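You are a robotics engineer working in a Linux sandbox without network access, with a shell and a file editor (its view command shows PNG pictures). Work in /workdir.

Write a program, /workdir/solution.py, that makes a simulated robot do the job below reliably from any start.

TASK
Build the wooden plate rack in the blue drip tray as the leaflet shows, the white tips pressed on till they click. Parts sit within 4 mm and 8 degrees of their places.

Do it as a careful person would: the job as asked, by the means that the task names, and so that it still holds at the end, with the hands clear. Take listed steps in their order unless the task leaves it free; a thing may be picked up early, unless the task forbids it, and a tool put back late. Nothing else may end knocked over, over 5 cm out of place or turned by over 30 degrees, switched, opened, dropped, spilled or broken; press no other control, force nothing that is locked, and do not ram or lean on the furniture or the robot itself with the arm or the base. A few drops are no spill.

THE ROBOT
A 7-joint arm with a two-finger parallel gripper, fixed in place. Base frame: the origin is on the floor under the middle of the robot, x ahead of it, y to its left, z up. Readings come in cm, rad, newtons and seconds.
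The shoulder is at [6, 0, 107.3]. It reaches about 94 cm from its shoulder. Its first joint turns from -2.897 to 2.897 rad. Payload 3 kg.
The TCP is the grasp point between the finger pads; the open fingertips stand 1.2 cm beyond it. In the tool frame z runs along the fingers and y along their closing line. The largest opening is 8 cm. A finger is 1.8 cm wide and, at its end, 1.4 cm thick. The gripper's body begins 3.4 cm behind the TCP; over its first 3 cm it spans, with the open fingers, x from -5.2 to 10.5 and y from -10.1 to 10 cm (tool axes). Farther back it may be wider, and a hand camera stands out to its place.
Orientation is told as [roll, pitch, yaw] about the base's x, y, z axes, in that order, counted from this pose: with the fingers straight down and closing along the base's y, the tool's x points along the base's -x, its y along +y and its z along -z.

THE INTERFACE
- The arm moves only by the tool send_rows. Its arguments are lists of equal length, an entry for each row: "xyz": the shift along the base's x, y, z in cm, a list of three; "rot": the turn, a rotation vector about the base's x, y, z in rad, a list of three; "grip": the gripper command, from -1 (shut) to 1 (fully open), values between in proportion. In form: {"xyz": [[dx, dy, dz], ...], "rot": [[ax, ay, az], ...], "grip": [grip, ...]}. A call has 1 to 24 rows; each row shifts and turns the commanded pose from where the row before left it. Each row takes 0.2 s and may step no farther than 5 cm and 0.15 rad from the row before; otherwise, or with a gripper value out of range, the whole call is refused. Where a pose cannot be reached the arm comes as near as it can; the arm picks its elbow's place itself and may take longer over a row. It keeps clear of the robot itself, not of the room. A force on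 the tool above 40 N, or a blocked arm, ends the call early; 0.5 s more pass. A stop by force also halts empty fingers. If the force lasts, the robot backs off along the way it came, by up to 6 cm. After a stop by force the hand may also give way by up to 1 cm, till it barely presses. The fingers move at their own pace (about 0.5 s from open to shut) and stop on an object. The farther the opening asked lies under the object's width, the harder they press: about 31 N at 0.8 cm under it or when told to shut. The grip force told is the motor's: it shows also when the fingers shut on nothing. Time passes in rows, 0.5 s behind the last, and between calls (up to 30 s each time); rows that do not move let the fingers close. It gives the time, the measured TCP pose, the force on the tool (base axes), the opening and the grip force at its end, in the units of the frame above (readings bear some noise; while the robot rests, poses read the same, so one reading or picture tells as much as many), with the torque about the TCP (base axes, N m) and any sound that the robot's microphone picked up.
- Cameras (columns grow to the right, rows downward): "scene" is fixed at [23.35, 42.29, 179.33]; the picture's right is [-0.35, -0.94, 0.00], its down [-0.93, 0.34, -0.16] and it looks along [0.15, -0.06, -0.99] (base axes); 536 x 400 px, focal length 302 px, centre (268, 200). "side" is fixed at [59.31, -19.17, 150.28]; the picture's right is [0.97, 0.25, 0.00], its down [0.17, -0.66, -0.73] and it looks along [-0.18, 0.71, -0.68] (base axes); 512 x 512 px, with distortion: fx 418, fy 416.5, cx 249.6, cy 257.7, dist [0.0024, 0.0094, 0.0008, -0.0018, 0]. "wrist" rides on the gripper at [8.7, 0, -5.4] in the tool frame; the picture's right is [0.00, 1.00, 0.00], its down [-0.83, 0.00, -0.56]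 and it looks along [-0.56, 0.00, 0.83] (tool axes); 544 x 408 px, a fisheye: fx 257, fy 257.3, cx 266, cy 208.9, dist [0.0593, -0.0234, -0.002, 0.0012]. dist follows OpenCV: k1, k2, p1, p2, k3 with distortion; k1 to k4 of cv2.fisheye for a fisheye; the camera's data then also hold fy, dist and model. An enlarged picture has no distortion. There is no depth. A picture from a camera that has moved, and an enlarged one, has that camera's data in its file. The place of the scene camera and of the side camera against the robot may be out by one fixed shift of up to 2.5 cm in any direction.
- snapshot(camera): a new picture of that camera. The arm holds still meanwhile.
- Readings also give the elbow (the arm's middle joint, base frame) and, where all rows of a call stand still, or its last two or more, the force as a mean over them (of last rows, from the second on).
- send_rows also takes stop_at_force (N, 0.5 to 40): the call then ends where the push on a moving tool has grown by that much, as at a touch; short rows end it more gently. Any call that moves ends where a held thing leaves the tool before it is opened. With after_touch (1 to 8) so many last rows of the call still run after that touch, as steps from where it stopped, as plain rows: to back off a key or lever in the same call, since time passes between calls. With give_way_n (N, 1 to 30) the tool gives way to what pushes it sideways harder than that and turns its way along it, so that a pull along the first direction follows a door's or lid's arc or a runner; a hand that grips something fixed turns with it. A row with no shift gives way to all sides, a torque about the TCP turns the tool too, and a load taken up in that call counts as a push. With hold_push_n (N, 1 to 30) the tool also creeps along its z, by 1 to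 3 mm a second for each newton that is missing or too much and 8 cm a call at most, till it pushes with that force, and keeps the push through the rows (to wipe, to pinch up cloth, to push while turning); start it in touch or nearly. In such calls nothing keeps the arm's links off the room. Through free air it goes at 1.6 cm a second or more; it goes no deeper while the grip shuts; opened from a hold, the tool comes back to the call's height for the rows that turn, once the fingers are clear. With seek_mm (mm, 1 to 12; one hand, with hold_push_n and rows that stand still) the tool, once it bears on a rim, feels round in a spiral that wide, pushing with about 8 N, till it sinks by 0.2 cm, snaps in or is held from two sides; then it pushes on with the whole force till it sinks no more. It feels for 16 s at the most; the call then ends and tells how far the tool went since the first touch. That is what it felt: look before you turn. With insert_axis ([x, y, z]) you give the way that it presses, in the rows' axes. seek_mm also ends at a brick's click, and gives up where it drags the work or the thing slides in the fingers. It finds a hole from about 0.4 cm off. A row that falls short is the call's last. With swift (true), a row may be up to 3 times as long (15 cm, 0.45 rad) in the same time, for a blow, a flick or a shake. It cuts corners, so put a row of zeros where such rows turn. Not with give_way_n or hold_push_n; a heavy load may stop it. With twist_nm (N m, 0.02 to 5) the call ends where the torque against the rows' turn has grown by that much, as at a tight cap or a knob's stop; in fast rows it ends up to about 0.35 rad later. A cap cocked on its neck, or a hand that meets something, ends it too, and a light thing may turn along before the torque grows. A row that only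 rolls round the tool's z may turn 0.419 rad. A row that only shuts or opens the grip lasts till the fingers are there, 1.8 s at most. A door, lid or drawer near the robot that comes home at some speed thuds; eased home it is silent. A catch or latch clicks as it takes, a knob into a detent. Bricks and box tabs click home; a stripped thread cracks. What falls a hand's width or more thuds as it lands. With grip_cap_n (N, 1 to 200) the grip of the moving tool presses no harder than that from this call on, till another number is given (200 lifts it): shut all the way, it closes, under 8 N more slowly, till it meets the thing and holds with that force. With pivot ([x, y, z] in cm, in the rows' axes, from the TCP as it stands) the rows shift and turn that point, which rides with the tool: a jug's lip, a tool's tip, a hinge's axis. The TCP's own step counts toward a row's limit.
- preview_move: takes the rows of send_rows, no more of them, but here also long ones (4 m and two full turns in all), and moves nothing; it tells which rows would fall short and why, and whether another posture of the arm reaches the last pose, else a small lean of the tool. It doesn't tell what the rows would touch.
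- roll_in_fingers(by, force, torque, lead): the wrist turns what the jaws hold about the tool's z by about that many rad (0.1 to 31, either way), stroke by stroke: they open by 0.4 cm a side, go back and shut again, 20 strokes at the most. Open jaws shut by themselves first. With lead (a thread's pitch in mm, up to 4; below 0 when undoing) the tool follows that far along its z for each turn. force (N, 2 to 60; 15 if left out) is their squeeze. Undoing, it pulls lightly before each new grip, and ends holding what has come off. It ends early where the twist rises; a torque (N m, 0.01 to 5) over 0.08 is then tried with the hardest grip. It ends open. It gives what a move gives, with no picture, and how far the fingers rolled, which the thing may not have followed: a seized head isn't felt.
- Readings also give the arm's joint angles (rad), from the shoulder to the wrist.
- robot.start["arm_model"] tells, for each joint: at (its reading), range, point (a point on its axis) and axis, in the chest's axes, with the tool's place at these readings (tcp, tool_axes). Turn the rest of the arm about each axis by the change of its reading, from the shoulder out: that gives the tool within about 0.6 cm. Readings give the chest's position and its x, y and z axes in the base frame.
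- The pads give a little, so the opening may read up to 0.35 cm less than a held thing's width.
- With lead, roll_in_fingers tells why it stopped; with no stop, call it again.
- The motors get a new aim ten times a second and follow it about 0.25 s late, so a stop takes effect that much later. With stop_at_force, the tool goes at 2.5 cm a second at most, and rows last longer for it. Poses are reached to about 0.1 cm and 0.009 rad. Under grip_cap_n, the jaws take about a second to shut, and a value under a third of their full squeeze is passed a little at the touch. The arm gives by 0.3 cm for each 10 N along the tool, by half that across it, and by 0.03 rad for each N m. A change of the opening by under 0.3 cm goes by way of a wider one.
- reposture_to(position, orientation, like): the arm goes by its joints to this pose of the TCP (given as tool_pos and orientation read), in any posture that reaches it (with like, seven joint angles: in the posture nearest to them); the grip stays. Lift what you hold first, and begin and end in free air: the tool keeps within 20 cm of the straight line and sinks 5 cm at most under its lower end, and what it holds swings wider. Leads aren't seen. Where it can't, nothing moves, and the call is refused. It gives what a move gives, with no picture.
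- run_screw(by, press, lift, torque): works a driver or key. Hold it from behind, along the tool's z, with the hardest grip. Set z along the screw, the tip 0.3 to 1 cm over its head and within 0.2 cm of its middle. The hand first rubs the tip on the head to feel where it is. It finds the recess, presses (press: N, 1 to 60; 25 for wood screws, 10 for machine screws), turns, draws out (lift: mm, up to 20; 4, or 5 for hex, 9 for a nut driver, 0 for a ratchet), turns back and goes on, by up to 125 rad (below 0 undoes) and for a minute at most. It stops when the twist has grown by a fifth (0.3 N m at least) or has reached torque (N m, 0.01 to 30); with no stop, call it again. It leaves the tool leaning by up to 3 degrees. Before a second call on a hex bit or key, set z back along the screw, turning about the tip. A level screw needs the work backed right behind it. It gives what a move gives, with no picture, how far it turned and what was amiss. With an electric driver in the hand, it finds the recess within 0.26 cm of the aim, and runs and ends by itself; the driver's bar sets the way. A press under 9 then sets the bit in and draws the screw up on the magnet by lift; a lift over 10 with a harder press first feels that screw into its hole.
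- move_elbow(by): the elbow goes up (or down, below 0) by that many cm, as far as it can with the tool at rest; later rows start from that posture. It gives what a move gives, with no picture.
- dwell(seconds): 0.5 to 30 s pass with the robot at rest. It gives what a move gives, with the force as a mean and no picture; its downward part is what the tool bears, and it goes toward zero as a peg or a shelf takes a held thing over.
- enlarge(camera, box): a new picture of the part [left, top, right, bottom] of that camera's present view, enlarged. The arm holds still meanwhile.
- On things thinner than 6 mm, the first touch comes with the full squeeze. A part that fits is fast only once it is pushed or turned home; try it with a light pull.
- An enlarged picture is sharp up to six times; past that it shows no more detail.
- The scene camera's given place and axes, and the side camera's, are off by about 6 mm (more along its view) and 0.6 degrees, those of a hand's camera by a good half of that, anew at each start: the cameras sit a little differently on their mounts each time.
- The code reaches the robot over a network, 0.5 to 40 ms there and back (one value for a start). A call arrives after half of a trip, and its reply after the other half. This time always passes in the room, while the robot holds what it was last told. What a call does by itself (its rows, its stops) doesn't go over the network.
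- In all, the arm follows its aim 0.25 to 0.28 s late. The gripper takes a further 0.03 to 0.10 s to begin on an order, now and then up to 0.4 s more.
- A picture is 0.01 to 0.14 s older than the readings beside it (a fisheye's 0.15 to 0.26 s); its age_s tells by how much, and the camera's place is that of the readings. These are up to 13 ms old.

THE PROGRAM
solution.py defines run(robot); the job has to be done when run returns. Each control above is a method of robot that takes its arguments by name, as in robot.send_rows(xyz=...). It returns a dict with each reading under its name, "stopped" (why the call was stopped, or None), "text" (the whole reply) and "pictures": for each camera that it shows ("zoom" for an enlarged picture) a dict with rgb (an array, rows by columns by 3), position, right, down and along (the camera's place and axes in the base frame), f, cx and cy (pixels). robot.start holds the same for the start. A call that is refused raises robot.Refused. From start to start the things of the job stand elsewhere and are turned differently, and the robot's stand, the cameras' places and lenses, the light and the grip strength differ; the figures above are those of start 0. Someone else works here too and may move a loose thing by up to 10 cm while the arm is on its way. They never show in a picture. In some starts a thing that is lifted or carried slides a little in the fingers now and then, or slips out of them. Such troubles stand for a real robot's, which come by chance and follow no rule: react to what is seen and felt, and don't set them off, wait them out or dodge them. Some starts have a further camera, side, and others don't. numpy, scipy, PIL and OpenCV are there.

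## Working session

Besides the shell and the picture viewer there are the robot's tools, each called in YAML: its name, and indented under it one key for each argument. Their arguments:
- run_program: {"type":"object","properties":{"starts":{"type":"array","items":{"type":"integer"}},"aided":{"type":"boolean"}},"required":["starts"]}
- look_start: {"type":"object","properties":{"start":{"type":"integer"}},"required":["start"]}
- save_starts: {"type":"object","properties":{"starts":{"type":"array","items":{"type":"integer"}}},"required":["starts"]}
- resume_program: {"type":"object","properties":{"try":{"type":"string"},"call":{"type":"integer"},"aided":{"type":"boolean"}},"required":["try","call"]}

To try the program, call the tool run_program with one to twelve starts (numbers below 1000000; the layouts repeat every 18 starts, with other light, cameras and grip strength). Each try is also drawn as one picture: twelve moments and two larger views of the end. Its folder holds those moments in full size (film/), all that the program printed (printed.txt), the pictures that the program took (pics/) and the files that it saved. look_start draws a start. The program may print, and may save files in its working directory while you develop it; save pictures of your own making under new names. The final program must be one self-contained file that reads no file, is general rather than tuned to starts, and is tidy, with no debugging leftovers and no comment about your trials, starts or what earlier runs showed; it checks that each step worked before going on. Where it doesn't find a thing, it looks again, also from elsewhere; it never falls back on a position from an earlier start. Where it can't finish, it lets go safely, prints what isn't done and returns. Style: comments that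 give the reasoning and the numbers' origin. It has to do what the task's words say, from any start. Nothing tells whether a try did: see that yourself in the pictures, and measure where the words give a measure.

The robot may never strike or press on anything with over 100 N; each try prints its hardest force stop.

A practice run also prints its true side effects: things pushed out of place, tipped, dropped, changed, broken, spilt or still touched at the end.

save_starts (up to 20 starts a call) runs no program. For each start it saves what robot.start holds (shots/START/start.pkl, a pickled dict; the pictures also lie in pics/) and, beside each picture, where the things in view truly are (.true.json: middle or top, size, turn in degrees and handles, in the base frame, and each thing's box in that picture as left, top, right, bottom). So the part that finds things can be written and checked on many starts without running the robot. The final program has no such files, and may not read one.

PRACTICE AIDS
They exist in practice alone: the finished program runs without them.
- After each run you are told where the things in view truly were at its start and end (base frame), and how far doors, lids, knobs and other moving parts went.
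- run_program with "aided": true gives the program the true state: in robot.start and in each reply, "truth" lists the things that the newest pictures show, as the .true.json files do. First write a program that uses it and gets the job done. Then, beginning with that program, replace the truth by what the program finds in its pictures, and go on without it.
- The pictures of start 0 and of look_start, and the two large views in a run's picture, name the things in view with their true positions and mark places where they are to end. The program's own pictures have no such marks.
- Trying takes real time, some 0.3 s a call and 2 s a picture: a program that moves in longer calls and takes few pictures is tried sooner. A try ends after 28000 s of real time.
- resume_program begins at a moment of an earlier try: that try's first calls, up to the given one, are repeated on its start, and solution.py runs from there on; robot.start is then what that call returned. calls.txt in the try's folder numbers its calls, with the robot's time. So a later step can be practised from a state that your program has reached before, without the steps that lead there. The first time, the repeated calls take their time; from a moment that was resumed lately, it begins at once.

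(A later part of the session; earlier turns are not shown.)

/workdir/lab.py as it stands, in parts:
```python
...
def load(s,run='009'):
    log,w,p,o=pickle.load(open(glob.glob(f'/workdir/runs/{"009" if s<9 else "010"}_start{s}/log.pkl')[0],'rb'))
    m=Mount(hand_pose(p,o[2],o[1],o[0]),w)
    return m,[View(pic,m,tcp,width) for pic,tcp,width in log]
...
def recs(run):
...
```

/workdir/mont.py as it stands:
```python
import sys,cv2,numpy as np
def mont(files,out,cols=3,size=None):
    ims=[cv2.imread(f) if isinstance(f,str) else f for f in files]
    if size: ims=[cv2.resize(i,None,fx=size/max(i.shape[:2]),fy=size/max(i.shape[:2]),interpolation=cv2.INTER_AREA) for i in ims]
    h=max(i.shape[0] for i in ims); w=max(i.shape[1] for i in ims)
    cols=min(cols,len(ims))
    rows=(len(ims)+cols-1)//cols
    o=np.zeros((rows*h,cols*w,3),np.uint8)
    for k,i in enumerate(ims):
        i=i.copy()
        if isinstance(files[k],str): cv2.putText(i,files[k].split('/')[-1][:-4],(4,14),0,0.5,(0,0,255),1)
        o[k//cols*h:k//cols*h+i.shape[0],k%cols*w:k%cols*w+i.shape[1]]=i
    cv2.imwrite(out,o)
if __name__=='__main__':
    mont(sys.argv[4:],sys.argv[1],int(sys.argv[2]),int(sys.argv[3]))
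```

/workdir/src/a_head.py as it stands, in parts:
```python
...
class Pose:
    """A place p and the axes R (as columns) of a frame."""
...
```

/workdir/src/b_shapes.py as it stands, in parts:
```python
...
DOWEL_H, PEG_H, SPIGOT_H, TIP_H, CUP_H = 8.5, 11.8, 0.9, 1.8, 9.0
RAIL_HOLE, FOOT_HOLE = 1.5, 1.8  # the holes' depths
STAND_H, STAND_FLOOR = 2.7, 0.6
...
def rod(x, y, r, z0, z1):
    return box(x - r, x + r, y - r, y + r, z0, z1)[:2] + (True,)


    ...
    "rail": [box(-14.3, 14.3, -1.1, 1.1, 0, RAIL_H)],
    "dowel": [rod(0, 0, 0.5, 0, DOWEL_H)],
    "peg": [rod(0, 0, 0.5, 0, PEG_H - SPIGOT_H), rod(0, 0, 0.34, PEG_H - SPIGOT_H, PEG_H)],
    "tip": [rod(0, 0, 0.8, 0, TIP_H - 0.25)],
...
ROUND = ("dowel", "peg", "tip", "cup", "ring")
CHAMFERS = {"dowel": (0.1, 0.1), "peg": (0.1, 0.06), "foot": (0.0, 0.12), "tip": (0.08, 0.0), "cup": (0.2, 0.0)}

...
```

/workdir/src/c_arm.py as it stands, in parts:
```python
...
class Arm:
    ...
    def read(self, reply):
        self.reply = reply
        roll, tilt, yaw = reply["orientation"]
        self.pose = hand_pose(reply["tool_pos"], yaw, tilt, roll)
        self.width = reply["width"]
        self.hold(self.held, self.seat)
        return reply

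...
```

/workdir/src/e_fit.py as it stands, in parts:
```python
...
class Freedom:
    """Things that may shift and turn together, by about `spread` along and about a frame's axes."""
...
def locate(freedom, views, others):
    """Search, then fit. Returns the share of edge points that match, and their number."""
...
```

```bash
cd /workdir; cat src/h_eyes.py src/i_job.py
```

```text
# ---------------------------------------------------------------------------------------------
# What is where

# The share of a model's edge points that lie on an edge is 0.4 to 0.9 where the thing is, and
# under 0.25 on other things. A find's merit is that share times its pattern's likeness.
MATCH, MERIT = 0.33, 0.2
LOOSE = ("stand", "rail", "foot", "cup", "tip")


class Scene:
    """The things on the bench, as far as the hand camera has shown them."""

    def __init__(self, robot, arm):
        self.robot, self.arm = robot, arm
        self.mount = Mount(arm.pose, robot.start["pictures"]["wrist"])
        self.things, self.tray, self.ring, self.bench = [], None, None, None

    def all(self, *kinds):
        return [t for t in self.things if t.kind in kinds]

    def snapshot(self):
        picture = self.robot.snapshot(camera="wrist")["pictures"]["wrist"]
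        return View(picture, self.mount, self.arm.pose.p, self.arm.width)

    def enlarge(self, points):
        """An enlarged picture of the square round these points."""
        whole = self.robot.start["pictures"]["wrist"]
        size = np.array(whole["rgb"].shape[1::-1])
        pixels = np.clip(to_pixels(whole, (self.arm.pose * self.mount.true).local(points)), 0, size)
        half = np.clip(np.ptp(pixels, axis=0).max() / 2, 45, size[1] / 2)
        middle = np.clip((pixels.min(0) + pixels.max(0)) / 2, half, size - half)
        corners = [int(v) for v in (*(middle - half), *(middle + half))]
        picture = self.robot.enlarge(camera="wrist", box=corners)["pictures"]["zoom"]
        return View(picture, self.mount, self.arm.pose.p, self.arm.width)

    def station(self, target, height, tilt=0.3, twist=0.0):
        """The hand's pose from which the camera, this high over the target, looks at it."""
        pose = hand_pose((0, 0, 0), self.arm.bearing(target) + twist, tilt)
        camera = pose * self.mount.true
        pose = pose.shifted(target + camera.R[:, 2] * height / camera.R[2, 2] - camera.p)
        while self.arm.slack(pose) < 3 and self.arm.radius(pose.p) > 40:
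            pose = pose.shifted(-self.arm.outward(pose.p))
        return pose

    def view_from(self, pose):
        """A picture from a pose that, like the present one, is high over all things."""
        if not self.arm.move(pose, rest=3):
            raise Trouble("the arm was stopped on its way to look")
        return self.snapshot()

    def sight_tray(self):
        """The tray's rough pose: from the first pictures, else by looking round."""
        arm, pictures = self.arm, self.robot.start["pictures"]
        # As a first guess, the bench is some 30 cm under the hand.
        level = flat(*arm.shoulder[:2], arm.pose.p[2] - 31)
        views = [View(pictures["wrist"], self.mount, arm.pose.p, arm.width), View(pictures["scene"])]
        sightings = sorted(filter(None, (rough_tray(v, level, 110) for v in views)), key=lambda s: -s[0])
        aims = [s[1].p for s in sightings] + [
            (level * flat(0, 0, 0, arm.bearing(arm.pose.p) + turn))((70, 0, 0)) for turn in (0, -0.7, -1.4, 0.7)]
        for aim in aims:
            view = self.view_from(self.station(aim, 42))
            seen = rough_tray(view, flat(*aim), 50)
            if seen and seen[0] > 0.3:
                if np.linalg.norm(seen[1].p - aim) > 8:
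                    view = self.view_from(self.station(seen[1].p, 42))
                    seen = rough_tray(view, flat(*seen[1].p), 40) or seen
                pose = seen[1]
                return view, pose * flat(0, 0, 0, np.pi * (pose.R[:, 1] @ arm.outward(pose.p) < 0))
        raise Trouble("the tray is not to be seen")

    def survey(self):
        """Finds the bench's height, calibrates the camera and finds all parts."""
        first, rough = self.sight_tray()
        views = [first] + [self.view_from(self.station(rough((x, -2, 0)), 38)) for x in (-28, 28)]
        views += [self.view_from(self.station(rough((0, -12, 1)), 30, tilt, twist))
                  for twist, tilt in ((-1.5, 0.45), (1.5, 0.45), (3.0, 0.1))]
        # The sight lines to the tray's middle meet at its true height.
        across, aims = [], []
        for view in views:
            seen = rough_tray(view, flat(*rough.p), 30)
            if seen and seen[0] > 0.4:
                way = unit(seen[1].p + UP - view.camera.p)
                across.append(np.eye(3) - np.outer(way, way))
                aims.append(across[-1] @ view.camera.p)
        middle = np.linalg.solve(sum(across, 0.01 * np.eye(3)), sum(aims, 0.01 * (rough.p + UP)))
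        tray = self.tray = Thing("tray", Pose(middle - UP, rough.R))
        search(Freedom([tray], tray.pose, (0.8, 0.8, 0.8, 0, 0, 0)), views, [])
        for widths in ((0.9, 0.6, 0.4), (0.4, 0.25, 0.15, 0.08)):
            share = fit([Freedom([tray], tray.pose, (1, 1, 1, 0, 0, 0.05))], views, [], self.mount, widths)[tray][0]
        if share < MATCH:
            raise Trouble("the tray's outline does not fit")
        self.mount.doubt = 0.2
        rings = [Thing("ring", tray.pose * flat(0, 0, 0, turn) * flat(0, RING_Y, 0)) for turn in (0, np.pi)]
        shares = [locate(on_bench(ring, 0.05, 0), views, [tray])[0] for ring in rings]
        tray.pose = tray.pose * flat(0, 0, 0, np.pi * np.argmax(shares))
        self.ring = Thing("ring", tray.pose * flat(0, RING_Y, 0), tray)
        self.things, self.bench = [tray, self.ring], Bench(tray, views)

        for kind in ("leaflet", "stand", "stand", "rail", "rail", "foot", "foot", "cup", "tip", "tip"):
            if kind == "tip" and self.bench.plain is None:
                self.bench.map(views, self.things)
            self.add(kind, views)
        self.calibrate()
        self.fill_stands(views)
        self.bench.map(views, self.things)

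    def add(self, kind, views):
        """Finds one more thing of a kind; if need be in further pictures, which join the views."""
        for x, y in ((None, None), (-32, 10), (32, 10), (-22, -18), (22, -18), (0, 5)):
            if x is not None:
                views.append(self.view_from(self.station(self.tray.pose((x, y, 0)), 36, 0.15)))
            thing, merit = find(kind, self.bench.chart, views, self.bench.colour, self.things, self.bench.bears)
            if merit > (0.15 if kind == "cup" else MERIT):
                return self.things.append(thing)
        if kind != "leaflet":
            raise Trouble(f"a {kind} is not to be seen")

    def calibrate(self):
        """Fits the camera's mount to close-ups of a rail's holes, taken from four sides."""
        rails = self.all("rail")
        aim = min((r.pose.p for r in rails), key=lambda p: np.linalg.norm(p - self.tray.pose.p))
        near = aim + [(x, y, 2) for x in (-10, 10) for y in (-10, 10)]
        views = []
        for twist, tilt in ((3.0, 0.1), (1.5, 0.45), (0.0, 0.0), (-1.5, 0.45)):
            if self.arm.move(self.station(aim, 27, tilt, twist), rest=3):
                views.append(self.enlarge(near))
        level = Freedom(rails + [self.tray], self.tray.pose, (0, 0, 0.5, 0, 0, 0))
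        each = [on_bench(t, 0.5, 0.03) for t in rails] + [on_bench(self.tray, 0.5, 0.03, [self.ring])]
        scores = fit([level] + each, views, self.things, self.mount, (0.2, 0.12, 0.08, 0.04, 0.03, 0.03))
        if max(scores[rail][0] for rail in rails) < 0.45:
            raise Trouble("the hand camera's calibration does not fit")
        self.bench.top = self.tray.pose.p[2]
        for thing in self.things:
            thing.pose = thing.pose.raised(self.bench.top - thing.pose.p[2])
        self.bench.chart.frame.p[2] = self.bench.top

    def fill_stands(self, views):
        """Notes the rods in the stands' holes. The two darkest are the pegs."""
        rods = [Thing("dowel", stand.pose * flat(x, y, STAND_FLOOR), stand)
                for stand in self.all("stand") for x, y in STAND_HOLES]
        shades = [brightness_along(rod, views, rods, np.arange(4, 8.2, 0.5))[0] for rod in rods]
        for rank, k in enumerate(np.argsort(shades)):
            self.things.append(Thing("peg" if rank < 2 else "dowel", rods[k].pose, rods[k].home))
            rods[k].settle_on(None)

    def measure(self, thing, views, shift=0.15):
        """Fits a standing thing's pose near where it was. If it does not match, it keeps the old one."""
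        old = thing.pose
        helpers = [t for t in thing.riders if t.kind == "ring"]
        share, count = locate(on_bench(thing, shift, 0.6 * shift / thing.size, helpers), views, self.things)
        if share < MATCH or count < 12:
            thing.move_to(old)
        return share, count

    def follow(self, thing, views):
        """Finds a loose thing anew within 13 cm of where it was. True if it is found."""
        others = [t for t in self.things if t is self.ring or t not in thing.family()]
        if thing is self.tray:
            seen = rough_tray(views[-1], flat(*thing.pose.p), 34)
            if not seen or seen[0] < 0.2:
                return False
            old, pose = thing.pose, seen[1]
            thing.move_to(pose * flat(0, 0, 0, np.pi * (pose.R[:, 0] @ old.R[:, 0] < 0)))
            if max(self.measure(thing, views, shift)[0] for shift in (0.8, 0.3)) < MATCH:
                thing.move_to(old)
                return False
            return True
        half = 13 + PATTERNS[thing.kind][3]
        chart = Chart(flat(*thing.pose.p[:2], self.bench.top), half, half, 0.2)
        found, merit = find(thing.kind, chart, views, self.bench.colour, others,
                            lambda pose: np.linalg.norm(pose.p - thing.pose.p) < 13 and self.bench.bears(pose))
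        if merit < (0.15 if thing.kind == "cup" else MERIT):
            return False
        # A stand looks the same turned half round, but its rods don't: take the nearer way.
        flipped = thing.kind != "foot" and found.pose.R[:, 0] @ thing.pose.R[:, 0] < 0
        thing.move_to(found.pose * flat(0, 0, 0, np.pi * flipped))
        return True

    def refresh(self, view):
        """Checks the loose things that the view shows well. Returns those that were moved or are gone."""
        changed = []
        for thing in [t for t in self.all("tray", *LOOSE) if t.home is None and t is not self.arm.held]:
            ray = thing.pose(thing.middle) - view.camera.p
            if np.linalg.norm(ray) > 42 or not view.shows(thing.corners()).any():
                continue
            old = thing.pose
            share, count = self.measure(thing, [view], 0.1)
            whole = count > 0.55 * len(thing.edges(old.local(view.camera.p))[0])
            if share >= MATCH or not whole:
                thing.move_to(old)  # measuring is left to a look that is aimed at the thing
            else:
                self.follow(thing, [view])
                changed.append(thing)
        return changed


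# ---------------------------------------------------------------------------------------------
# The job

class Place:
    """Where a part belongs. pose() follows its hosts; depth is how far it sinks into them."""

    def __init__(self, name, kind, hosts, pose, depth):
        self.name, self.kind, self.hosts, self.pose, self.depth = name, kind, hosts, pose, depth
        self.part = None


def upright(pose):
    """The least turn that stands a pose upright."""
    lean = np.cross(pose.R[:, 2], UP)
    return rot(unit(lean) * np.arctan2(np.linalg.norm(lean), pose.R[2, 2]))


class Job:
    def __init__(self, robot):
        self.robot = robot
        self.arm = Arm(robot)
        self.scene = Scene(robot, self.arm)
        self.places = []

    def site(self, part, pose):
        return Site(self.arm, self.scene.bench, self.scene.things, part, pose.p)

    # ----- moving

    def hang(self, hand):
        """How far the hand, or what it holds, reaches under the TCP."""
        arm = self.arm
        points = corners_of(sum(hand_solids(arm.opening), []))
        if arm.held:
            points = np.vstack([points, arm.seat(corners_of(arm.held.solids))])
        return -(points @ hand.R[2]).min()

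    def above(self, hand, extra=0.0):
        """The pose over this one at which the hand and its load pass over all things."""
        things = [t for t in self.scene.things if t.kind != "leaflet" and t is not self.arm.held]
        top = max(max(t.corners()[:, 2].max() for t in things), self.scene.bench.top + PEG_H + STAND_FLOOR)
        return hand.raised(max(top + self.hang(hand) + 2.5 + extra - hand.p[2], 0))

    def travel(self, goal):
        """Goes up, across and to rest over the goal; nearer the robot, if reach or leaflet demand it."""
        arm = self.arm
        start, end = self.above(arm.pose), self.above(goal)
        leaflet = np.vstack([t.points()[::3] for t in self.scene.all("leaflet")] + [np.zeros((0, 3))])
        solids = hand_solids(arm.opening)[1]
        if arm.held:
            load = arm.seat(corners_of(arm.held.solids))
            solids = solids + [box(*np.stack([load.min(0), load.max(0)], 1).ravel())]
        for inset in (0, 6, 12, 20):
            stops = [start] + [p.shifted(-inset * arm.outward(p.p)) for p in (start, end) if inset] + [end]
            way = [p for a, b in zip(stops, stops[1:]) for p in arm.route(a, b)]
            if all(arm.slack(p) > 0.3 and min(distance_to(p.local(leaflet), s) for s in solids) > 1.0
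                   for p in way[:-1]):
                break
        # The arm follows 0.25 s late and so cuts corners: it is to be clear before it turns off.
        if start.p[2] > arm.pose.p[2] + 0.5:
            stops = [start] + stops
        if not arm.move(*stops, rest=3):
            raise Trouble(f"the arm was stopped on its way ({arm.reply['stopped']})")

    def feel_down(self, goal, force, fine):
        """Goes to the goal and gives up at a touch; over the last `fine` cm at 1 cm a second."""
        arm = self.arm
        if arm.pose.p[2] - goal.p[2] > fine + 0.3 and not arm.move(goal.raised(fine), step=0.5, stop_at_force=force):
            return False
        return arm.move(goal, step=0.2, rest=1, stop_at_force=force)

    # ----- picking

    def sight(self, part, view):
        """Measures a part that is to be picked. False if it isn't where it was."""
        scene = self.scene
        if part.home and part.home.kind == "stand":
            scene.measure(part.home, [view])
        share, count = scene.measure(part, [view], 0.1 if part.home else 0.2)
        note("sight", part.kind, share, count)
        return share >= MATCH and count >= 12

    def pick(self, part, goal):
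        """Takes the part with a grip that also serves at the goal."""
        arm, scene = self.arm, self.scene
        looked_from = None
        for _ in range(5):
            _, grip, hand, opening = choose_grip(part.kind, [(self.site(part, p), p) for p in (part.pose, goal())])
            if grip is None:
                raise Trouble(f"there is no way to take the {part.kind}")
            arm.opening = opening
            if looked_from is not None and np.linalg.norm((hand.p - looked_from)[:2]) < 3:
                if np.linalg.norm(rotvec(hand.R @ arm.pose.R.T)) < 0.05:
                    break
            self.travel(hand)
            view = scene.snapshot()
            scene.refresh(view)
            looked_from = hand.p if self.sight(part, view) else None
            if looked_from is None and np.linalg.norm((part.pose.p - hand.p)[:2]) < 3 + abs(grip.pose.p[:2]).sum():
                self.look_for(part)
        else:
            raise Trouble(f"the {part.kind} does not stay in sight")
        note("pick", part.kind, grip.pose.p, hand_angles(grip.pose), opening, arm.slack(hand), arm.twist(hand))
        in_part = part.pose.inv() * hand
        near = hand.raised(part.corners()[:, 2].max() + 2.2 - hand.p[2])
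        if not (arm.move(self.above(hand), near, step=2.0, rest=1) and arm.trim(near, 0.06)
                and self.feel_down(hand, 5, 0.6)):
            raise Trouble(f"the hand touched something on its way to the {part.kind}")
        arm.grip(0.0)
        note("grip", arm.width, arm.reply["grasp_force"], arm.reply["contact_force"], hand.local(arm.pose.p))
        if abs(arm.width - grip.width + 0.1) > 0.35:
            arm.grip(opening)
            raise Trouble(f"the fingers did not close on the {part.kind}")
        # The fingers have centred the part between them.
        seat = arm.pose.inv() * part.pose
        seat.p[1] = in_part.inv().p[1]
        part.settle_on(None)
        arm.hold(part, seat)
        return grip

    def look_for(self, part):
        raise Trouble("lost")

    # ----- placing

    def check_seat(self, views):
        """Measures how the held part sits in the fingers, where it may have slid."""
        arm, part = self.arm, self.arm.held
        tool, results = views[-1].tool, []
        for spread in ((0.1, 0.03, 0.1, 0.005, 0.015, 0.01), (0.5, 0.03, 0.7, 0.005, 0.12, 0.01)):
            part.pose = tool * arm.seat
            share, count = locate(Freedom([part], tool, spread), views, self.scene.things)
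            results.append((share, tool.inv() * part.pose))
        share, seat = results[int(results[1][0] > results[0][0] + 0.06)]
        note("seat", part.kind, [(r[0], r[1].p - arm.seat.p, rotvec(r[1].R @ arm.seat.R.T)) for r in results], count)
        if share < MATCH:
            raise Trouble(f"the {part.kind} does not show in the fingers")
        arm.hold(part, seat)

    def hand_for(self, pose):
        """The best pose of the hand that puts the held part there, and the opening to let go with."""
        arm, part = self.arm, self.arm.held
        grip = Grip((0, 0, 0), 0, 0, arm.width + 0.1)
        grip.pose = arm.seat.inv()
        cost, hand, opening = self.site(part, pose).best(grip, pose)
        if hand is None:
            raise Trouble(f"the {part.kind} cannot be put down as it is held")
        return hand, opening

    def aim(self, pose):
        """The pose of the hand nearest to the present one that puts the held part there."""
        arm, part = self.arm, self.arm.held
        now = arm.pose * arm.seat
        if part.kind in ROUND:
            pose = Pose(pose.p, pose.R @ rot(UP * Pose(R=pose.R.T @ upright(now) @ now.R).yaw))
        else:
            pose = max(alike(part.kind, pose), key=lambda p: p.R[:, 0] @ now.R[:, 0])
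        return pose * arm.seat.inv()

    def measure_hosts(self, place, views):
        for host in place.hosts:
            old = host.pose
            r = self.scene.measure(host, views, 0.1)
            note("host", host.kind, r, old.local(host.pose.p), wrap(host.pose.yaw - old.yaw))

    def put(self, place):
        arm, scene, part = self.arm, self.scene, self.arm.held
        hand, opening = self.hand_for(place.pose())
        self.travel(hand)
        view = scene.snapshot()
        scene.refresh(view)
        self.check_seat([view])
        self.measure_hosts(place, [view])
        hand = self.aim(place.pose())
        # From 2 cm over the mouth, the camera sees past the part's lower end into it.
        if not arm.move(self.above(hand), hand.raised(place.depth + 2.0), step=2.0, rest=3):
            raise Trouble(f"the {part.kind} touched something over its place")
        near = np.vstack([part.corners(), place.pose()([(x, y, 0) for x in (-2.5, 2.5) for y in (-2.5, 2.5)])])
        views = [scene.snapshot() if part.kind in ("foot", "rail") else scene.enlarge(near)]
        self.check_seat(views)
        self.measure_hosts(place, views)
        hand = self.aim(place.pose())
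        mouth = hand.raised(place.depth + 0.4)
        arm.move(mouth, step=0.8, rest=1)
        arm.trim(mouth, 0.03)
        note("mouth", mouth.local(arm.pose.p), rotvec(arm.pose.R @ mouth.R.T), arm.reply["contact_force"])
        self.feel_down(hand.raised(-0.8), 20 if part.kind == "tip" else 6, 9)
        note("down", arm.pose.p - hand.p, arm.reply["text"][:600])
        short = arm.pose.p[2] - hand.p[2]
        if short > 0.6 * place.depth and place.depth:
            raise Trouble(f"the {part.kind} did not go in")
        arm.move(arm.pose.raised(0.15))
        arm.hold(None)
        arm.grip(opening)
        part.pose = place.pose()
        part.settle_on(place.hosts[0] if place.hosts else None)
        self.travel(arm.pose)
        view = scene.snapshot()
        old = part.pose
        r = locate(Freedom([part], part.pose, (0.1, 0.1, 0.3, 0, 0, 0.005)), [view], scene.things)
        note("after", r, old.local(part.pose.p), wrap(part.pose.yaw - old.yaw))
        part.pose = Pose((*part.pose.p[:2], old.p[2]), part.pose.R)

    # ----- the steps

    def install(self, place):
        free = [t for t in self.scene.all(place.kind) if all(t is not p.part for p in self.places)]
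        goal = place.pose()

        def cost(part):
            return (choose_grip(part.kind, [(self.site(part, p), p) for p in (part.pose, goal)])[0]
                    + 0.05 * np.linalg.norm(part.pose.p - goal.p))
        part = min(free, key=cost)
        note("=====", place.name, self.arm.reply["clock"])
        self.pick(part, place.pose)
        self.put(place)
        place.part = part

    def lay_out(self):
        """The places, in the leaflet's order."""
        tray, ring = self.scene.tray, self.scene.ring

        def on(host, x, y, z):
            return lambda: host().pose * flat(x, y, z)

        feet = [Place(f"{name} foot", "foot", [tray], on(lambda: tray, x, 0, TRAY_FLOOR), 1.2)
                for name, x in (("left", -FOOT_X), ("right", FOOT_X))]
        yield from feet
        feet = [place.part for place in feet]

        def across(y):
            left, right = (foot.pose((0, y, FOOT_H)) for foot in feet)
            return flat(*(left + right) / 2, np.arctan2(*(right - left)[1::-1]))

        rails = {name: Place(f"{name} rail", "rail", feet, functools.partial(across, y), PIN_H)
                 for name, y in (("front", FRONT_PIN_Y), ("back", BACK_PIN_Y))}
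        yield from rails.values()
        for name in ("back", "front"):
            rail = rails[name].part
            for k, x in enumerate(DOWEL_XS):
                yield Place(f"dowel {k + 1} of the {name} rail", "dowel", [rail],
                            on(lambda rail=rail: rail, x, 0, RAIL_H - RAIL_HOLE), RAIL_HOLE)
        pegs = [Place(f"{name} peg", "peg", [foot], on(lambda foot=foot: foot, 0, FOOT_HOLE_Y, FOOT_H - FOOT_HOLE), FOOT_HOLE)
                for name, foot in zip(("left", "right"), feet)]
        yield from pegs
        for name, peg in zip(("left", "right"), pegs):
            yield Place(f"{name} tip", "tip", [peg.part], on(lambda peg=peg: peg.part, 0, 0, PEG_H - SPIGOT_H), SPIGOT_H)
        yield Place("cup", "cup", [tray], on(lambda: ring, 0, 0, TRAY_FLOOR), RING_TOP - TRAY_FLOOR)

    def build(self):
        self.scene.survey()
        for place in self.lay_out():
            self.places.append(place)
            self.install(place)
```

```bash
cd /workdir; cat dbg.py lab.py p1.py d1.py; ls runs; ls start0/pics
```

```text
import time, pickle, traceback, os
np.set_printoptions(precision=2,suppress=True,linewidth=250)
def _f(x):
    if isinstance(x,(float,np.floating)): return f'{x:.2f}'
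    if isinstance(x,np.ndarray): return '['+' '.join(f'{v:.3f}' if abs(v)<.1 else f'{v:.2f}' for v in x.ravel())+']'
    if isinstance(x,(list,tuple)): return '('+' '.join(_f(v) for v in x)+')'
    return str(x)
LOG=open('notes.txt','w')
def note(*a): LOG.write(f'{Spy.n:3d} '+' '.join(_f(x) for x in a)+'\n'); LOG.flush()
class Spy:
    n=0; views=[]; job=None; recs=[]
    def __init__(s,r): s.r=r; s.start=r.start; s.Refused=r.Refused
    def flush(s):
        for n,v in Spy.views:
            sc=Spy.job.scene; im=np.ascontiguousarray(v.picture['rgb'][:,:,::-1]).copy()
            for t in sc.things:
                P,_=visible_edges(t,v,sc.things)
                for u,w in v.project(t.pose(P)): cv2.circle(im,(int(round(u*16)),int(round(w*16))),8,(0,0,255),-1,cv2.LINE_AA,4)
            cv2.imwrite(f'o{n:04d}.jpg',im)
            Spy.recs.append((n,v.picture,v.tool.p,v.opening,(sc.mount.told.p,sc.mount.told.R,sc.mount.true.p,sc.mount.true.R),[(t.kind,t.pose.p,t.pose.R,sc.things.index(t.home) if t.home in sc.things else -1) for t in sc.things],sc.things.index(sc.arm.held) if sc.arm.held in sc.things else -1))
        Spy.views=[]
    def __getattr__(s,k):
        f=getattr(s.r,k)
        def g(**kw):
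            if k not in('snapshot','enlarge'): s.flush()
            Spy.n+=1; r=f(**kw)
            if r.get('stopped') : note('   stopped:',r['stopped'])
            extra=set(r)-{'stopped','text','clock','tool_pos','orientation','contact_force','torque','width','grasp_force','joint angles','elbow','pictures','chest position','chest axes','mean force','truth'}
            extra={x for x in extra if not x.startswith('joints allow')} if k not in('snapshot','enlarge') else 0
            if extra: note('   extra',{k:r[k] for k in extra})
            return r
        return g
_vi=View.__init__
def _init(s,*a,**k):
    _vi(s,*a,**k)
    if s.mount and Spy.n: Spy.views.append((Spy.n,s))
View.__init__=_init
def run(robot):
    t0=time.time(); spy=Spy(robot); job=Spy.job=Job(spy)
    try: job.build()
    except Exception: traceback.print_exc(limit=-3,file=LOG); print(traceback.format_exc(limit=-1))
    spy.flush(); pickle.dump(Spy.recs,open('recs.pkl','wb')); LOG.flush()
    print('done',sum(p.part is not None for p in job.places),'real',round(time.time()-t0),'cpu',round(time.process_time()))
import pickle,json,sys,glob,time
exec(''.join(open(f).read() for f in sorted(glob.glob('/workdir/src/*.py'))))
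from mont import mont
def truth(s):
    th={}
    for f in glob.glob(f'/workdir/shots/{s%18}/pics/*.true.json'):
        for t in json.load(open(f))['things']: th[(t['name'],tuple(t['centre']))]=t
    return list(th.values())
def load(s,run='009'):
    log,w,p,o=pickle.load(open(glob.glob(f'/workdir/runs/{"009" if s<9 else "010"}_start{s}/log.pkl')[0],'rb'))
    m=Mount(hand_pose(p,o[2],o[1],o[0]),w)
    return m,[View(pic,m,tcp,width) for pic,tcp,width in log]
def bgr(v): return np.ascontiguousarray(v.picture['rgb'][:,:,::-1])
np.set_printoptions(precision=3,suppress=True,linewidth=200)
def overlay(v,things,others=None,k=1):
    im=bgr(v).copy()
    if k!=1: im=cv2.resize(im,None,fx=k,fy=k,interpolation=cv2.INTER_CUBIC)
    for t in things:
        P,_=visible_edges(t,v,others if others is not None else things)
        for u,w in (v.project(t.pose(P))+.5)*k-.5: cv2.circle(im,(int(round(u*16)),int(round(w*16))),10,(0,0,255),-1,cv2.LINE_AA,4)
    return im
def true_things(s):
    o=[]
    for t in truth(s):
        k=t['name'].split()[-1]
        o.append(Thing(k,flat(*t['centre'][:2],t['foot_top_z'][0],np.radians(t['yaw']))))
    return o
def calibrated(s):
    m,V=load(s); T=true_things(s); tray=[t for t in T if t.kind=='tray'][0]
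    fit([Freedom([tray],tray.pose,(1,1,1,0,0,.03))],V[:3]+V[3::2],[],m,(0.6,.4,.3,.15,.08))
    R=[t for t in T if t.kind=='rail']
    for t in R: t.pose=t.pose.raised(tray.pose.p[2]-74)
    fit([Freedom(R+[tray],tray.pose,(0,0,1,0,0,0))]+[on_bench(t,1,.05) for t in R+[tray]],V[4::2],T,m,(.2,.12,.08,.04,.03,.03))
    m.doubt=.2
    return m,V,tray
def recs(run):
    out={}
    for n,pic,p,op,(a,b,c,d),T,h in pickle.load(open(glob.glob(f'/workdir/runs/{run}/recs.pkl')[0],'rb')):
        m=Mount.__new__(Mount); m.told=Pose(a,b); m.true=Pose(c,d); m.doubt=.2
        K=[Thing(k,Pose(q,R)) for k,q,R,_ in T]
        for t,x in zip(K,T):
            if x[3]>=0: t.settle_on(K[x[3]])
        out[n]=(View(pic,m,p,op),K,K[h] if h>=0 else None)
    return out
from lab import *
class R: pass
def world(s):
    r=R(); r.start=pickle.load(open(f'shots/{s}/start.pkl','rb')); arm=Arm(r)
    K=[Thing(k,Pose(p,Rm)) for k,p,Rm in pickle.load(open(f'/tmp/K{s}.pkl','rb'))]
    K.append(Thing('ring',K[0].pose*flat(0,RING_Y,0),K[0]))
    for st in [t for t in K if t.kind=='stand']:
        if st.pose.R[:,1]@K[0].pose.R[:,1]<0: st.pose=st.pose*flat(0,0,0,np.pi)
        for x,y in STAND_HOLES: K.append(Thing('peg' if (x,y)==(2.5,5) else 'dowel',st.pose*flat(x,y,STAND_FLOOR),st))
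    B=R(); B.top=74
    return arm,B,K
if __name__=='__main__':
  for s in range(18):
    arm,B,K=world(s); tray=K[0]; t0=time.time(); line=f'{s}: '
    def show(t,goal):
        S=Site(arm,B,K,t,t.pose.p); c0,g0,_,_=choose_grip(t.kind,[(S,t.pose)])
        if goal is None: return f'{t.kind[0]}{c0:.1f} ' if g0 is None else f'{t.kind[0]}{c0:.1f}/{hand_angles(g0.pose)[1]:.2f} '
        c,g,h,o=choose_grip(t.kind,[(S,t.pose),(Site(arm,B,K,t,goal.p),goal)])
        return f'{c0:.1f}>{c:.1f}'+(f'(t{hand_angles(g.pose)[1]:.2f} y{g.pose.p[1]:.0f} o{o:.1f}) ' if g else ' ')
    for t in K:
        if t.kind=='foot': line+='F '+show(t,tray.pose*flat(np.sign(tray.pose.local(t.pose.p)[0])*12.5,0,.4))
    for t in K:
        if t.kind in('rail','tip','cup','peg'): line+=show(t,None)
    print(line,round(time.time()-t0,1),flush=True)
from lab import *
ims=[]
for s in map(int,sys.argv[1:]):
    t0=time.time()
    m,V,tray=calibrated(s); T=true_things(s)
    W=V[:3]+V[3::2][:1]
    B=Bench(tray,W); ch=B.chart; bc=B.colour
    K=[tray]; line=f'{s}: '
    for kind,n in (('leaflet',1),('stand',2),('rail',2),('foot',2),('cup',1),('tip',2)):
        line+=kind+' '
        if kind=='tip': B.map(W,K)
        for i in range(n+(kind in('stand','cup','tip'))):
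            t,q=find(kind,ch,W,bc,K,lambda p:B.room_at(p.p)>.5)
            if i<n and t:
                K.append(t); line+=f'{q:.2f}'
                if kind in('rail','foot'):
                    u=min([x for x in T if x.kind==kind],key=lambda x:np.linalg.norm(x.pose.p-t.pose.p))
                    line+=f'[{np.linalg.norm(u.pose.p-t.pose.p):.2f},{np.degrees(wrap(u.pose.yaw-t.pose.yaw)):.0f}]'
                line+=' '
            else: line+=f'({q:.2f}) '
    print(line,round(time.time()-t0,1),flush=True)
    pickle.dump([(t.kind,t.pose.p,t.pose.R) for t in K],open(f'/tmp/K{s}.pkl','wb'))
    R=[]
    for st in [t for t in K if t.kind=='stand']:
        for x,y in STAND_HOLES:
            R.append(Thing('dowel',st.pose*flat(x,y,STAND_FLOOR))); R[-1].home=st
    c=np.array([brightness_along(r,W,R,np.arange(4,8.2,.5))-bc for r in R]); o=np.argsort(c[:,0])
    q=[fit([on_bench(r,.1,0)],W,K+R)[r][0] for r in R]
    print('     ',c[o,0].round(2),np.round(q,2)[o])
    im=ch.lay(W,0)[0]; g=np.clip(np.exp(im[...,0])*1.2,0,255).astype(np.uint8); ims.append(np.dstack([g,g,np.where(B.room>0,g,255)])[::-1].astype(np.uint8))
mont(ims,f'pics/d{sys.argv[1]}.png',3)
002_start0
003_start0
004_start0
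005_start0
006_start0
007_start10
008_start10
009_start0
009_start1
009_start2
009_start3
009_start4
009_start5
009_start6
009_start7
009_start8
010_start10
010_start11
010_start12
010_start13
010_start14
010_start15
010_start16
010_start17
010_start9
011_start13
011_start15
011_start9
012_start13
012_start15
013_start13
000_scene.json
000_scene.png
000_side.json
000_side.png
000_wrist.json
000_wrist.png
```

View /workdir/start0/pics/000_side.png

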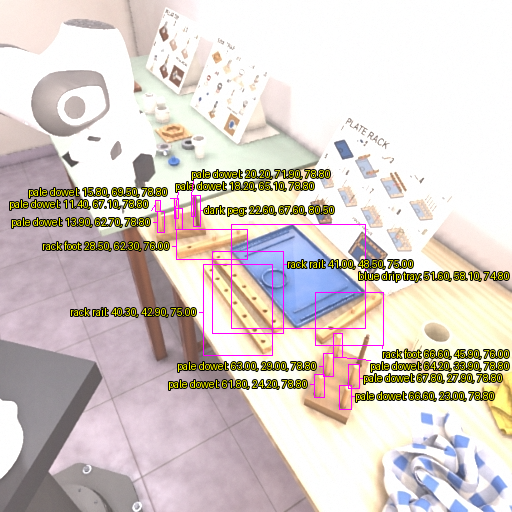

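```bash
cd /workdir; cut -c1-260 runs/012_start13/notes.txt | grep -v '^[a-z]' | tail -60; ls runs/012_start13 runs/012_start13/film; cat solution.py | tail -30
```

```text
108 after (0.60 270.00) [-0.008 0.016 -0.006] -0.01
108 ===== dowel 1 of the back rail 188.70
110 sight dowel 0.68 64.00
110 pick dowel [0.000 0.000 7.60] [0.000 0.000 0.000] 2.80 23.28 -0.10
114 grip 0.90 34.80 (-0.30 -0.30 -0.90) [0.069 0.011 0.084]
116 seat dowel ((0.74 [-0.12 0.031 0.021] [-0.001 -0.009 -0.000]) (0.83 [-0.24 0.038 0.21] [-0.002 0.027 -0.000])) 58.00
116 host rail (0.85 370.00) [0.011 -0.089 0.000] 0.00
118 seat dowel ((0.94 [0.10 0.007 -0.13] [0.001 0.013 -0.001]) (0.94 [0.11 0.007 -0.13] [0.001 0.011 -0.001])) 62.00
118 host rail (0.95 167.00) [-0.047 0.013 0.000] -0.00
123 mouth [0.044 -0.001 0.055] [0.001 0.005 0.000] (0.30 -0.30 0.10)
124    stopped: stopped in row 15: the force on the tool changed by as much as was asked; the commanded pose now lies on the row's line, as far along as the tool got
124    extra {'stopped in row 15': "the force on the tool changed by as much as was asked; the commanded pose now lies on the row's line, as far along as the tool got"}
124 down [0.002 0.019 -0.26] clock: 217.2
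128 after (0.77 66.00) [-0.013 0.016 -0.37] -0.00
128 ===== dowel 2 of the back rail 221.00
130 sight dowel 0.68 64.00
130 pick dowel [0.000 0.000 7.60] [0.000 0.000 0.000] 2.80 12.17 0.67
134 grip 0.89 35.00 (0.00 0.20 -0.30) [0.018 -0.022 -0.046]
136 seat dowel ((0.77 [-0.098 0.009 0.027] [-0.000 -0.006 -0.000]) (0.86 [-0.21 0.014 0.22] [0.000 0.030 -0.000])) 60.00
136 host rail (0.78 341.00) [0.035 -0.036 0.000] 0.00
138 seat dowel ((0.96 [0.039 0.013 -0.022] [0.001 0.002 -0.001]) (0.98 [0.075 0.013 -0.084] [0.001 -0.010 -0.001])) 60.00
138 host rail (0.94 181.00) [-0.025 -0.021 0.000] 0.00
143 mouth [0.018 -0.10 -0.014] [0.002 0.002 -0.001] (0.10 -0.60 0.40)
144 down [-0.025 0.036 -0.38] clock: 247.9
148 after (0.71 64.00) [-0.048 0.005 -0.37] 0.00
148 ===== dowel 3 of the back rail 251.60
150 sight dowel 0.46 64.00
150 pick dowel [0.000 0.000 7.60] [0.000 0.000 0.000] 2.80 12.83 0.03
156 grip 0.92 34.70 (-0.90 -0.10 0.60) [0.002 0.033 -0.076]
158 seat dowel ((0.69 [-0.11 -0.006 0.008] [0.001 -0.012 -0.000]) (0.76 [-0.008 -0.005 -0.19] [0.001 -0.048 -0.000])) 63.00
158 host rail (0.81 316.00) [0.056 -0.071 0.000] 0.01
160 seat dowel ((0.85 [0.036 0.020 -0.002] [-0.001 0.008 0.000]) (0.93 [-0.083 0.025 0.20] [-0.001 0.044 0.000])) 63.00
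160 host rail (0.94 139.00) [-0.051 0.005 0.000] 0.00
165 mouth [-0.071 0.033 -0.067] [-0.004 -0.005 0.001] (-0.80 -0.10 0.70)
166    stopped: stopped in row 14: the force on the tool changed by as much as was asked; the commanded pose now lies on the row's line, as far along as the tool got
166    extra {'stopped in row 14': "the force on the tool changed by as much as was asked; the commanded pose now lies on the row's line, as far along as the tool got"}
166 down [0.067 0.004 -0.20] clock: 280.2
170 after (0.67 66.00) [0.024 0.047 -0.19] 0.00
170 ===== dowel 4 of the back rail 284.00
172 sight dowel 0.60 64.00
172 pick dowel [0.000 0.000 7.60] [0.000 0.000 0.000] 2.80 4.13 1.53
178 grip 0.92 34.60 (0.10 -0.60 0.00) [-0.052 -0.064 0.034]
180 seat dowel ((0.78 [-0.13 0.008 0.030] [-0.000 -0.009 0.000]) (0.88 [-0.25 0.012 0.23] [-0.001 0.029 0.000])) 61.00
180 host rail (0.76 293.00) [0.071 0.022 0.000] -0.01
182 seat dowel ((0.97 [0.052 0.010 -0.030] [0.000 0.003 -0.001]) (0.98 [0.081 0.010 -0.081] [0.000 -0.007 -0.001])) 61.00
182 host rail (0.92 183.00) [-0.055 0.016 0.000] 0.01
184 mouth [0.006 -0.023 0.055] [-0.003 0.001 0.002] (0.70 -1.10 -0.80)
185    stopped: stopped in row 8: the force on the tool changed by as much as was asked; the commanded pose now lies on the row's line, as far along as the tool got
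185    extra {'stopped in row 8': "the force on the tool changed by as much as was asked; the commanded pose now lies on the row's line, as far along as the tool got"}
185 down [0.082 0.057 1.07] clock: 309.2
Traceback (most recent call last):
  File "solution.py", line 1437, in build
    self.install(place)
    ~~~~~~~~~~~~^^^^^^^
  File "solution.py", line 1399, in install
    self.put(place)
    ~~~~~~~~^^^^^^^
  File "solution.py", line 1374, in put
    raise Trouble(f"the {part.kind} did not go in")
<run_path>.Trouble: the dowel did not go in
runs/012_start13:
calls.txt
film
film.png
notes.txt
o0002.jpg
o0004.jpg
o0006.jpg
o0008.jpg
o0010.jpg
o0012.jpg
o0014.jpg
o0016.jpg
o0018.jpg
o0020.jpg
o0022.jpg
o0032.jpg
o0034.jpg
o0042.jpg
o0044.jpg
o0054.jpg
o0056.jpg
o0063.jpg
o0066.jpg
o0074.jpg
o0076.jpg
o0086.jpg
o0089.jpg
o0097.jpg
o0099.jpg
o0108.jpg
o0110.jpg
o0116.jpg
o0118.jpg
o0128.jpg
o0130.jpg
o0136.jpg
o0138.jpg
o0148.jpg
o0150.jpg
o0158.jpg
o0160.jpg
o0170.jpg
o0172.jpg
o0180.jpg
o0182.jpg
pics
printed.txt
recs.pkl
solution.py

runs/012_start13/film:
00_0s.png
01_19s.png
02_60s.png
03_70s.png
04_91s.png
05_113s.png
06_138s.png
07_173s.png
08_206s.png
09_230s.png
10_272s.png
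11_309s.png
import os
def run(robot):
    print(os.path.exists('/workdir/runs/012_start13/recs.pkl'), os.getcwd(), list(robot.start))
    print(robot.start['tool_pos'])
    r=robot.send_rows(xyz=[[0,0,0]]*3,rot=[[0,0,0]]*3,grip=[-1]*3,hold_push_n=10,seek_mm=3); print(r['text'])
    r=robot.send_rows(xyz=[[0,0,0]]*3,rot=[[0,0,0]]*3,grip=[-1]*3); print(r['tool_pos'],r['contact_force'])
```

```bash
cd /workdir; python3 - <<'E'
import re
p='src/b_shapes.py'; s=open(p).read()
s=s.replace('RAIL_HOLE, FOOT_HOLE = 1.5, 1.8','RAIL_HOLE, FOOT_HOLE = 1.75, 1.8')
s=s.replace('"dowel": [rod(0, 0, 0.5, 0, DOWEL_H)]','"dowel": [rod(0, 0, 0.49, 0, DOWEL_H)]').replace('"peg": [rod(0, 0, 0.5, 0, PEG_H','"peg": [rod(0, 0, 0.49, 0, PEG_H')
s=s.replace('"dowel": (0.1, 0.1), "peg": (0.1, 0.06)','"dowel": (0.19, 0.15), "peg": (0.19, 0.1)')
open(p,'w').write(s)
E
cat > t2.py <<'E'
from lab import *
for run in ('012_start13','012_start15'):
    R=recs(run)
    for n,(v,K,h) in R.items():
        if h and h.kind=='dowel':
            seat=Pose(R=FINGERS_DOWN)*Pose((0,0,-7.6)); cur=v.tool.inv()*h.pose
            seat=Pose(seat.p,cur.R); out=[]
            for spread in ((0.1, 0.03, 0.1, 0.005, 0.015, 0.01), (0.5, 0.03, 0.7, 0.005, 0.12, 0.01)):
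                h.pose=v.tool*Pose((0,0,7.6),FINGERS_DOWN)
                sh,c=locate(Freedom([h],v.tool,spread),[v],K); q=v.tool.inv()*h.pose
                out.append(f'{sh:.2f} {c:.0f} {q.p} {q.R[:2,2]}')
            print(run,n,v.picture.get('model'),*out)
E
OMP_NUM_THREADS=1 python3 t2.py; cat shots/0/pics/000_side.true.json | python3 -c "
import json,sys
for t in json.load(sys.stdin)['things'][:30]: print({k:v for k,v in t.items() if k!='box'})" | cut -c1-220 | head -30
```

```text
012_start13 116 fisheye 0.81 62 [-0.078  0.028  7.49 ] [-0.001 -0.001] 0.88 60 [-0.161  0.033  7.637] [-0.032 -0.001]
012_start13 118 None 0.96 62 [-0.038  0.04   7.459] [-0.004 -0.001] 0.96 62 [-0.054  0.041  7.487] [-0.01  -0.002]
012_start13 136 fisheye 0.84 62 [-0.011  0.01   7.618] [-0.001  0.   ] 0.90 62 [-0.095  0.013  7.772] [-0.031  0.   ]
012_start13 138 None 0.98 64 [0.028 0.025 7.597] [-0.003  0.   ] 0.98 62 [0.02  0.026 7.613] [-0.006  0.   ]
012_start13 158 fisheye 0.68 64 [-0.014 -0.005  7.631] [0.004 0.001] 0.75 66 [ 0.106 -0.003  7.41 ] [0.044 0.001]
012_start13 160 None 0.94 64 [0.033 0.022 7.615] [-0.002  0.001] 0.94 62 [0.033 0.022 7.615] [-0.002  0.001]
012_start13 180 fisheye 0.85 64 [0.029 0.015 7.571] [-0.006 -0.   ] 0.89 64 [-0.248  0.018  7.992] [ 0.01 -0.  ]
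012_start13 182 None 0.97 64 [0.083 0.024 7.541] [-0.01   0.001] 0.97 62 [0.079 0.024 7.552] [-0.012  0.001]
012_start15 113 fisheye 0.77 62 [-0.035 -0.042  7.568] [0.    0.003] 0.76 61 [-0.073 -0.038  7.638] [-0.013  0.002]
012_start15 115 None 0.94 62 [-0.004 -0.007  7.548] [-0.005  0.001] 0.95 61 [-0.049 -0.005  7.634] [-0.022  0.001]
012_start15 133 fisheye 0.73 64 [ 0.049 -0.032  7.577] [-0.007  0.003] 0.73 61 [-0.001 -0.029  7.675] [-0.026  0.003]
012_start15 135 None 0.93 62 [ 0.086 -0.022  7.552] [-0.011  0.003] 0.93 62 [ 0.069 -0.021  7.589] [-0.019  0.003]
012_start15 155 fisheye 0.64 64 [0.209 0.004 7.683] [-0.017  0.   ] 0.88 64 [-0.075  0.009  8.198] [-0.022  0.   ]
012_start15 157 None 0.92 54 [0.233 0.004 7.718] [-0.019 -0.   ] 0.93 68 [-0.161  0.014  8.328] [ 0.051 -0.001]
{'name': 'blue drip tray', 'centre': [51.6, 58.1, 74.8], 'size': [30.6, 20.6, 1.6], 'yaw': -45.0, 'tilt': 0, 'foot_top_z': [74.0, 75.6]}
{'name': 'rack foot', 'centre': [28.5, 62.3, 76.0], 'size': [2.0, 19.7, 4.0], 'yaw': -52.0, 'tilt': 0, 'foot_top_z': [74.0, 78.0]}
{'name': 'rack rail', 'centre': [40.3, 42.9, 75.0], 'size': [28.6, 2.2, 2.0], 'yaw': -45.0, 'tilt': 0, 'foot_top_z': [74.0, 76.0]}
{'name': 'pale dowel', 'centre': [11.4, 67.1, 78.8], 'size': [1.0, 1.0, 8.5], 'yaw': -61.0, 'tilt': 0, 'foot_top_z': [74.6, 83.1]}
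{'name': 'pale dowel', 'centre': [13.9, 62.7, 78.8], 'size': [1.0, 1.0, 8.5], 'yaw': -61.0, 'tilt': 0, 'foot_top_z': [74.6, 83.1]}
{'name': 'pale dowel', 'centre': [15.8, 69.5, 78.8], 'size': [1.0, 1.0, 8.5], 'yaw': -61.0, 'tilt': 0, 'foot_top_z': [74.6, 83.1]}
{'name': 'pale dowel', 'centre': [18.2, 65.1, 78.8], 'size': [1.0, 1.0, 8.5], 'yaw': -61.0, 'tilt': 0, 'foot_top_z': [74.6, 83.1]}
{'name': 'pale dowel', 'centre': [20.2, 71.9, 78.8], 'size': [1.0, 1.0, 8.5], 'yaw': -61.0, 'tilt': 0, 'foot_top_z': [74.6, 83.1]}
{'name': 'dark peg', 'centre': [22.6, 67.6, 80.5], 'size': [1.0, 1.0, 11.8], 'yaw': -61.0, 'tilt': 0, 'foot_top_z': [74.6, 86.4]}
{'name': 'rack foot', 'centre': [66.6, 45.9, 76.0], 'size': [2.0, 19.7, 4.0], 'yaw': -38.0, 'tilt': 0, 'foot_top_z': [74.0, 78.0]}
{'name': 'rack rail', 'centre': [41.0, 48.5, 75.0], 'size': [28.6, 2.2, 2.0], 'yaw': -43.0, 'tilt': 0, 'foot_top_z': [74.0, 76.0]}
{'name': 'pale dowel', 'centre': [61.8, 24.2, 78.8], 'size': [1.0, 1.0, 8.5], 'yaw': -14.0, 'tilt': 0, 'foot_top_z': [74.6, 83.1]}
{'name': 'pale dowel', 'centre': [66.6, 23.0, 78.8], 'size': [1.0, 1.0, 8.5], 'yaw': -14.0, 'tilt': 0, 'foot_top_z': [74.6, 83.1]}
{'name': 'pale dowel', 'centre': [63.0, 29.0, 78.8], 'size': [1.0, 1.0, 8.5], 'yaw': -14.0, 'tilt': 0, 'foot_top_z': [74.6, 83.1]}
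{'name': 'pale dowel', 'centre': [67.8, 27.9, 78.8], 'size': [1.0, 1.0, 8.5], 'yaw': -14.0, 'tilt': 0, 'foot_top_z': [74.6, 83.1]}
{'name': 'pale dowel', 'centre': [64.2, 33.9, 78.8], 'size': [1.0, 1.0, 8.5], 'yaw': -14.0, 'tilt': 0, 'foot_top_z': [74.6, 83.1]}
```

```bash
cd /workdir; python3 mont.py pics/a.png 2 600 runs/012_start15/o0157.jpg runs/012_start13/o0182.jpg; cat mont.py; grep -n "" runs/012_start15/notes.txt | tail -22 | cut -c1-200
```

```text
import sys,cv2,numpy as np
def mont(files,out,cols=3,size=None):
    ims=[cv2.imread(f) if isinstance(f,str) else f for f in files]
    if size: ims=[cv2.resize(i,None,fx=size/max(i.shape[:2]),fy=size/max(i.shape[:2]),interpolation=cv2.INTER_AREA) for i in ims]
    h=max(i.shape[0] for i in ims); w=max(i.shape[1] for i in ims)
    cols=min(cols,len(ims))
    rows=(len(ims)+cols-1)//cols
    o=np.zeros((rows*h,cols*w,3),np.uint8)
    for k,i in enumerate(ims):
        i=i.copy()
        if isinstance(files[k],str): cv2.putText(i,files[k].split('/')[-1][:-4],(4,14),0,0.5,(0,0,255),1)
        o[k//cols*h:k//cols*h+i.shape[0],k%cols*w:k%cols*w+i.shape[1]]=i
    cv2.imwrite(out,o)
if __name__=='__main__':
    mont(sys.argv[4:],sys.argv[1],int(sys.argv[2]),int(sys.argv[3]))
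167:tool_pos: [50.23, 56.79, 86.52]
168:orientation: [-0.002, -0.024, 1.267]
169:contact_force: [-1.2, -0.5, 0.3]
170:torque: [0.0, -0.03, 0.03]
171:width: 0.9
172:grasp_force: 31.5
173:joint angles: [0.939, 0.754, -0.038, 1.496, 0.042, 0.869, -0.382]
174:elbow: [22.61, 22.22, 124.8]
175:joints allow a turn about the tool's z of: [2.793, -3.665]
176:chest position: [0.01, 0.01, 107.31]
177:chest axes: [[1.0, 0.0, 0.0], [0.0, 1.0, 0.0], [0.0, 0.0, 1.0]]
178:stopped in row 7: the force on the tool changed by as much as was asked; the commanded pose now lies on the row's line, as far along as the tool got
179:Traceback (most recent call last):
180:  File "solution.py", line 1437, in build
181:    self.install(place)
182:    ~~~~~~~~~~~~^^^^^^^
183:  File "solution.py", line 1399, in install
184:    self.put(place)
185:    ~~~~~~~~^^^^^^^
186:  File "solution.py", line 1374, in put
187:    raise Trouble(f"the {part.kind} did not go in")
188:<run_path>.Trouble: the dowel did not go in
```

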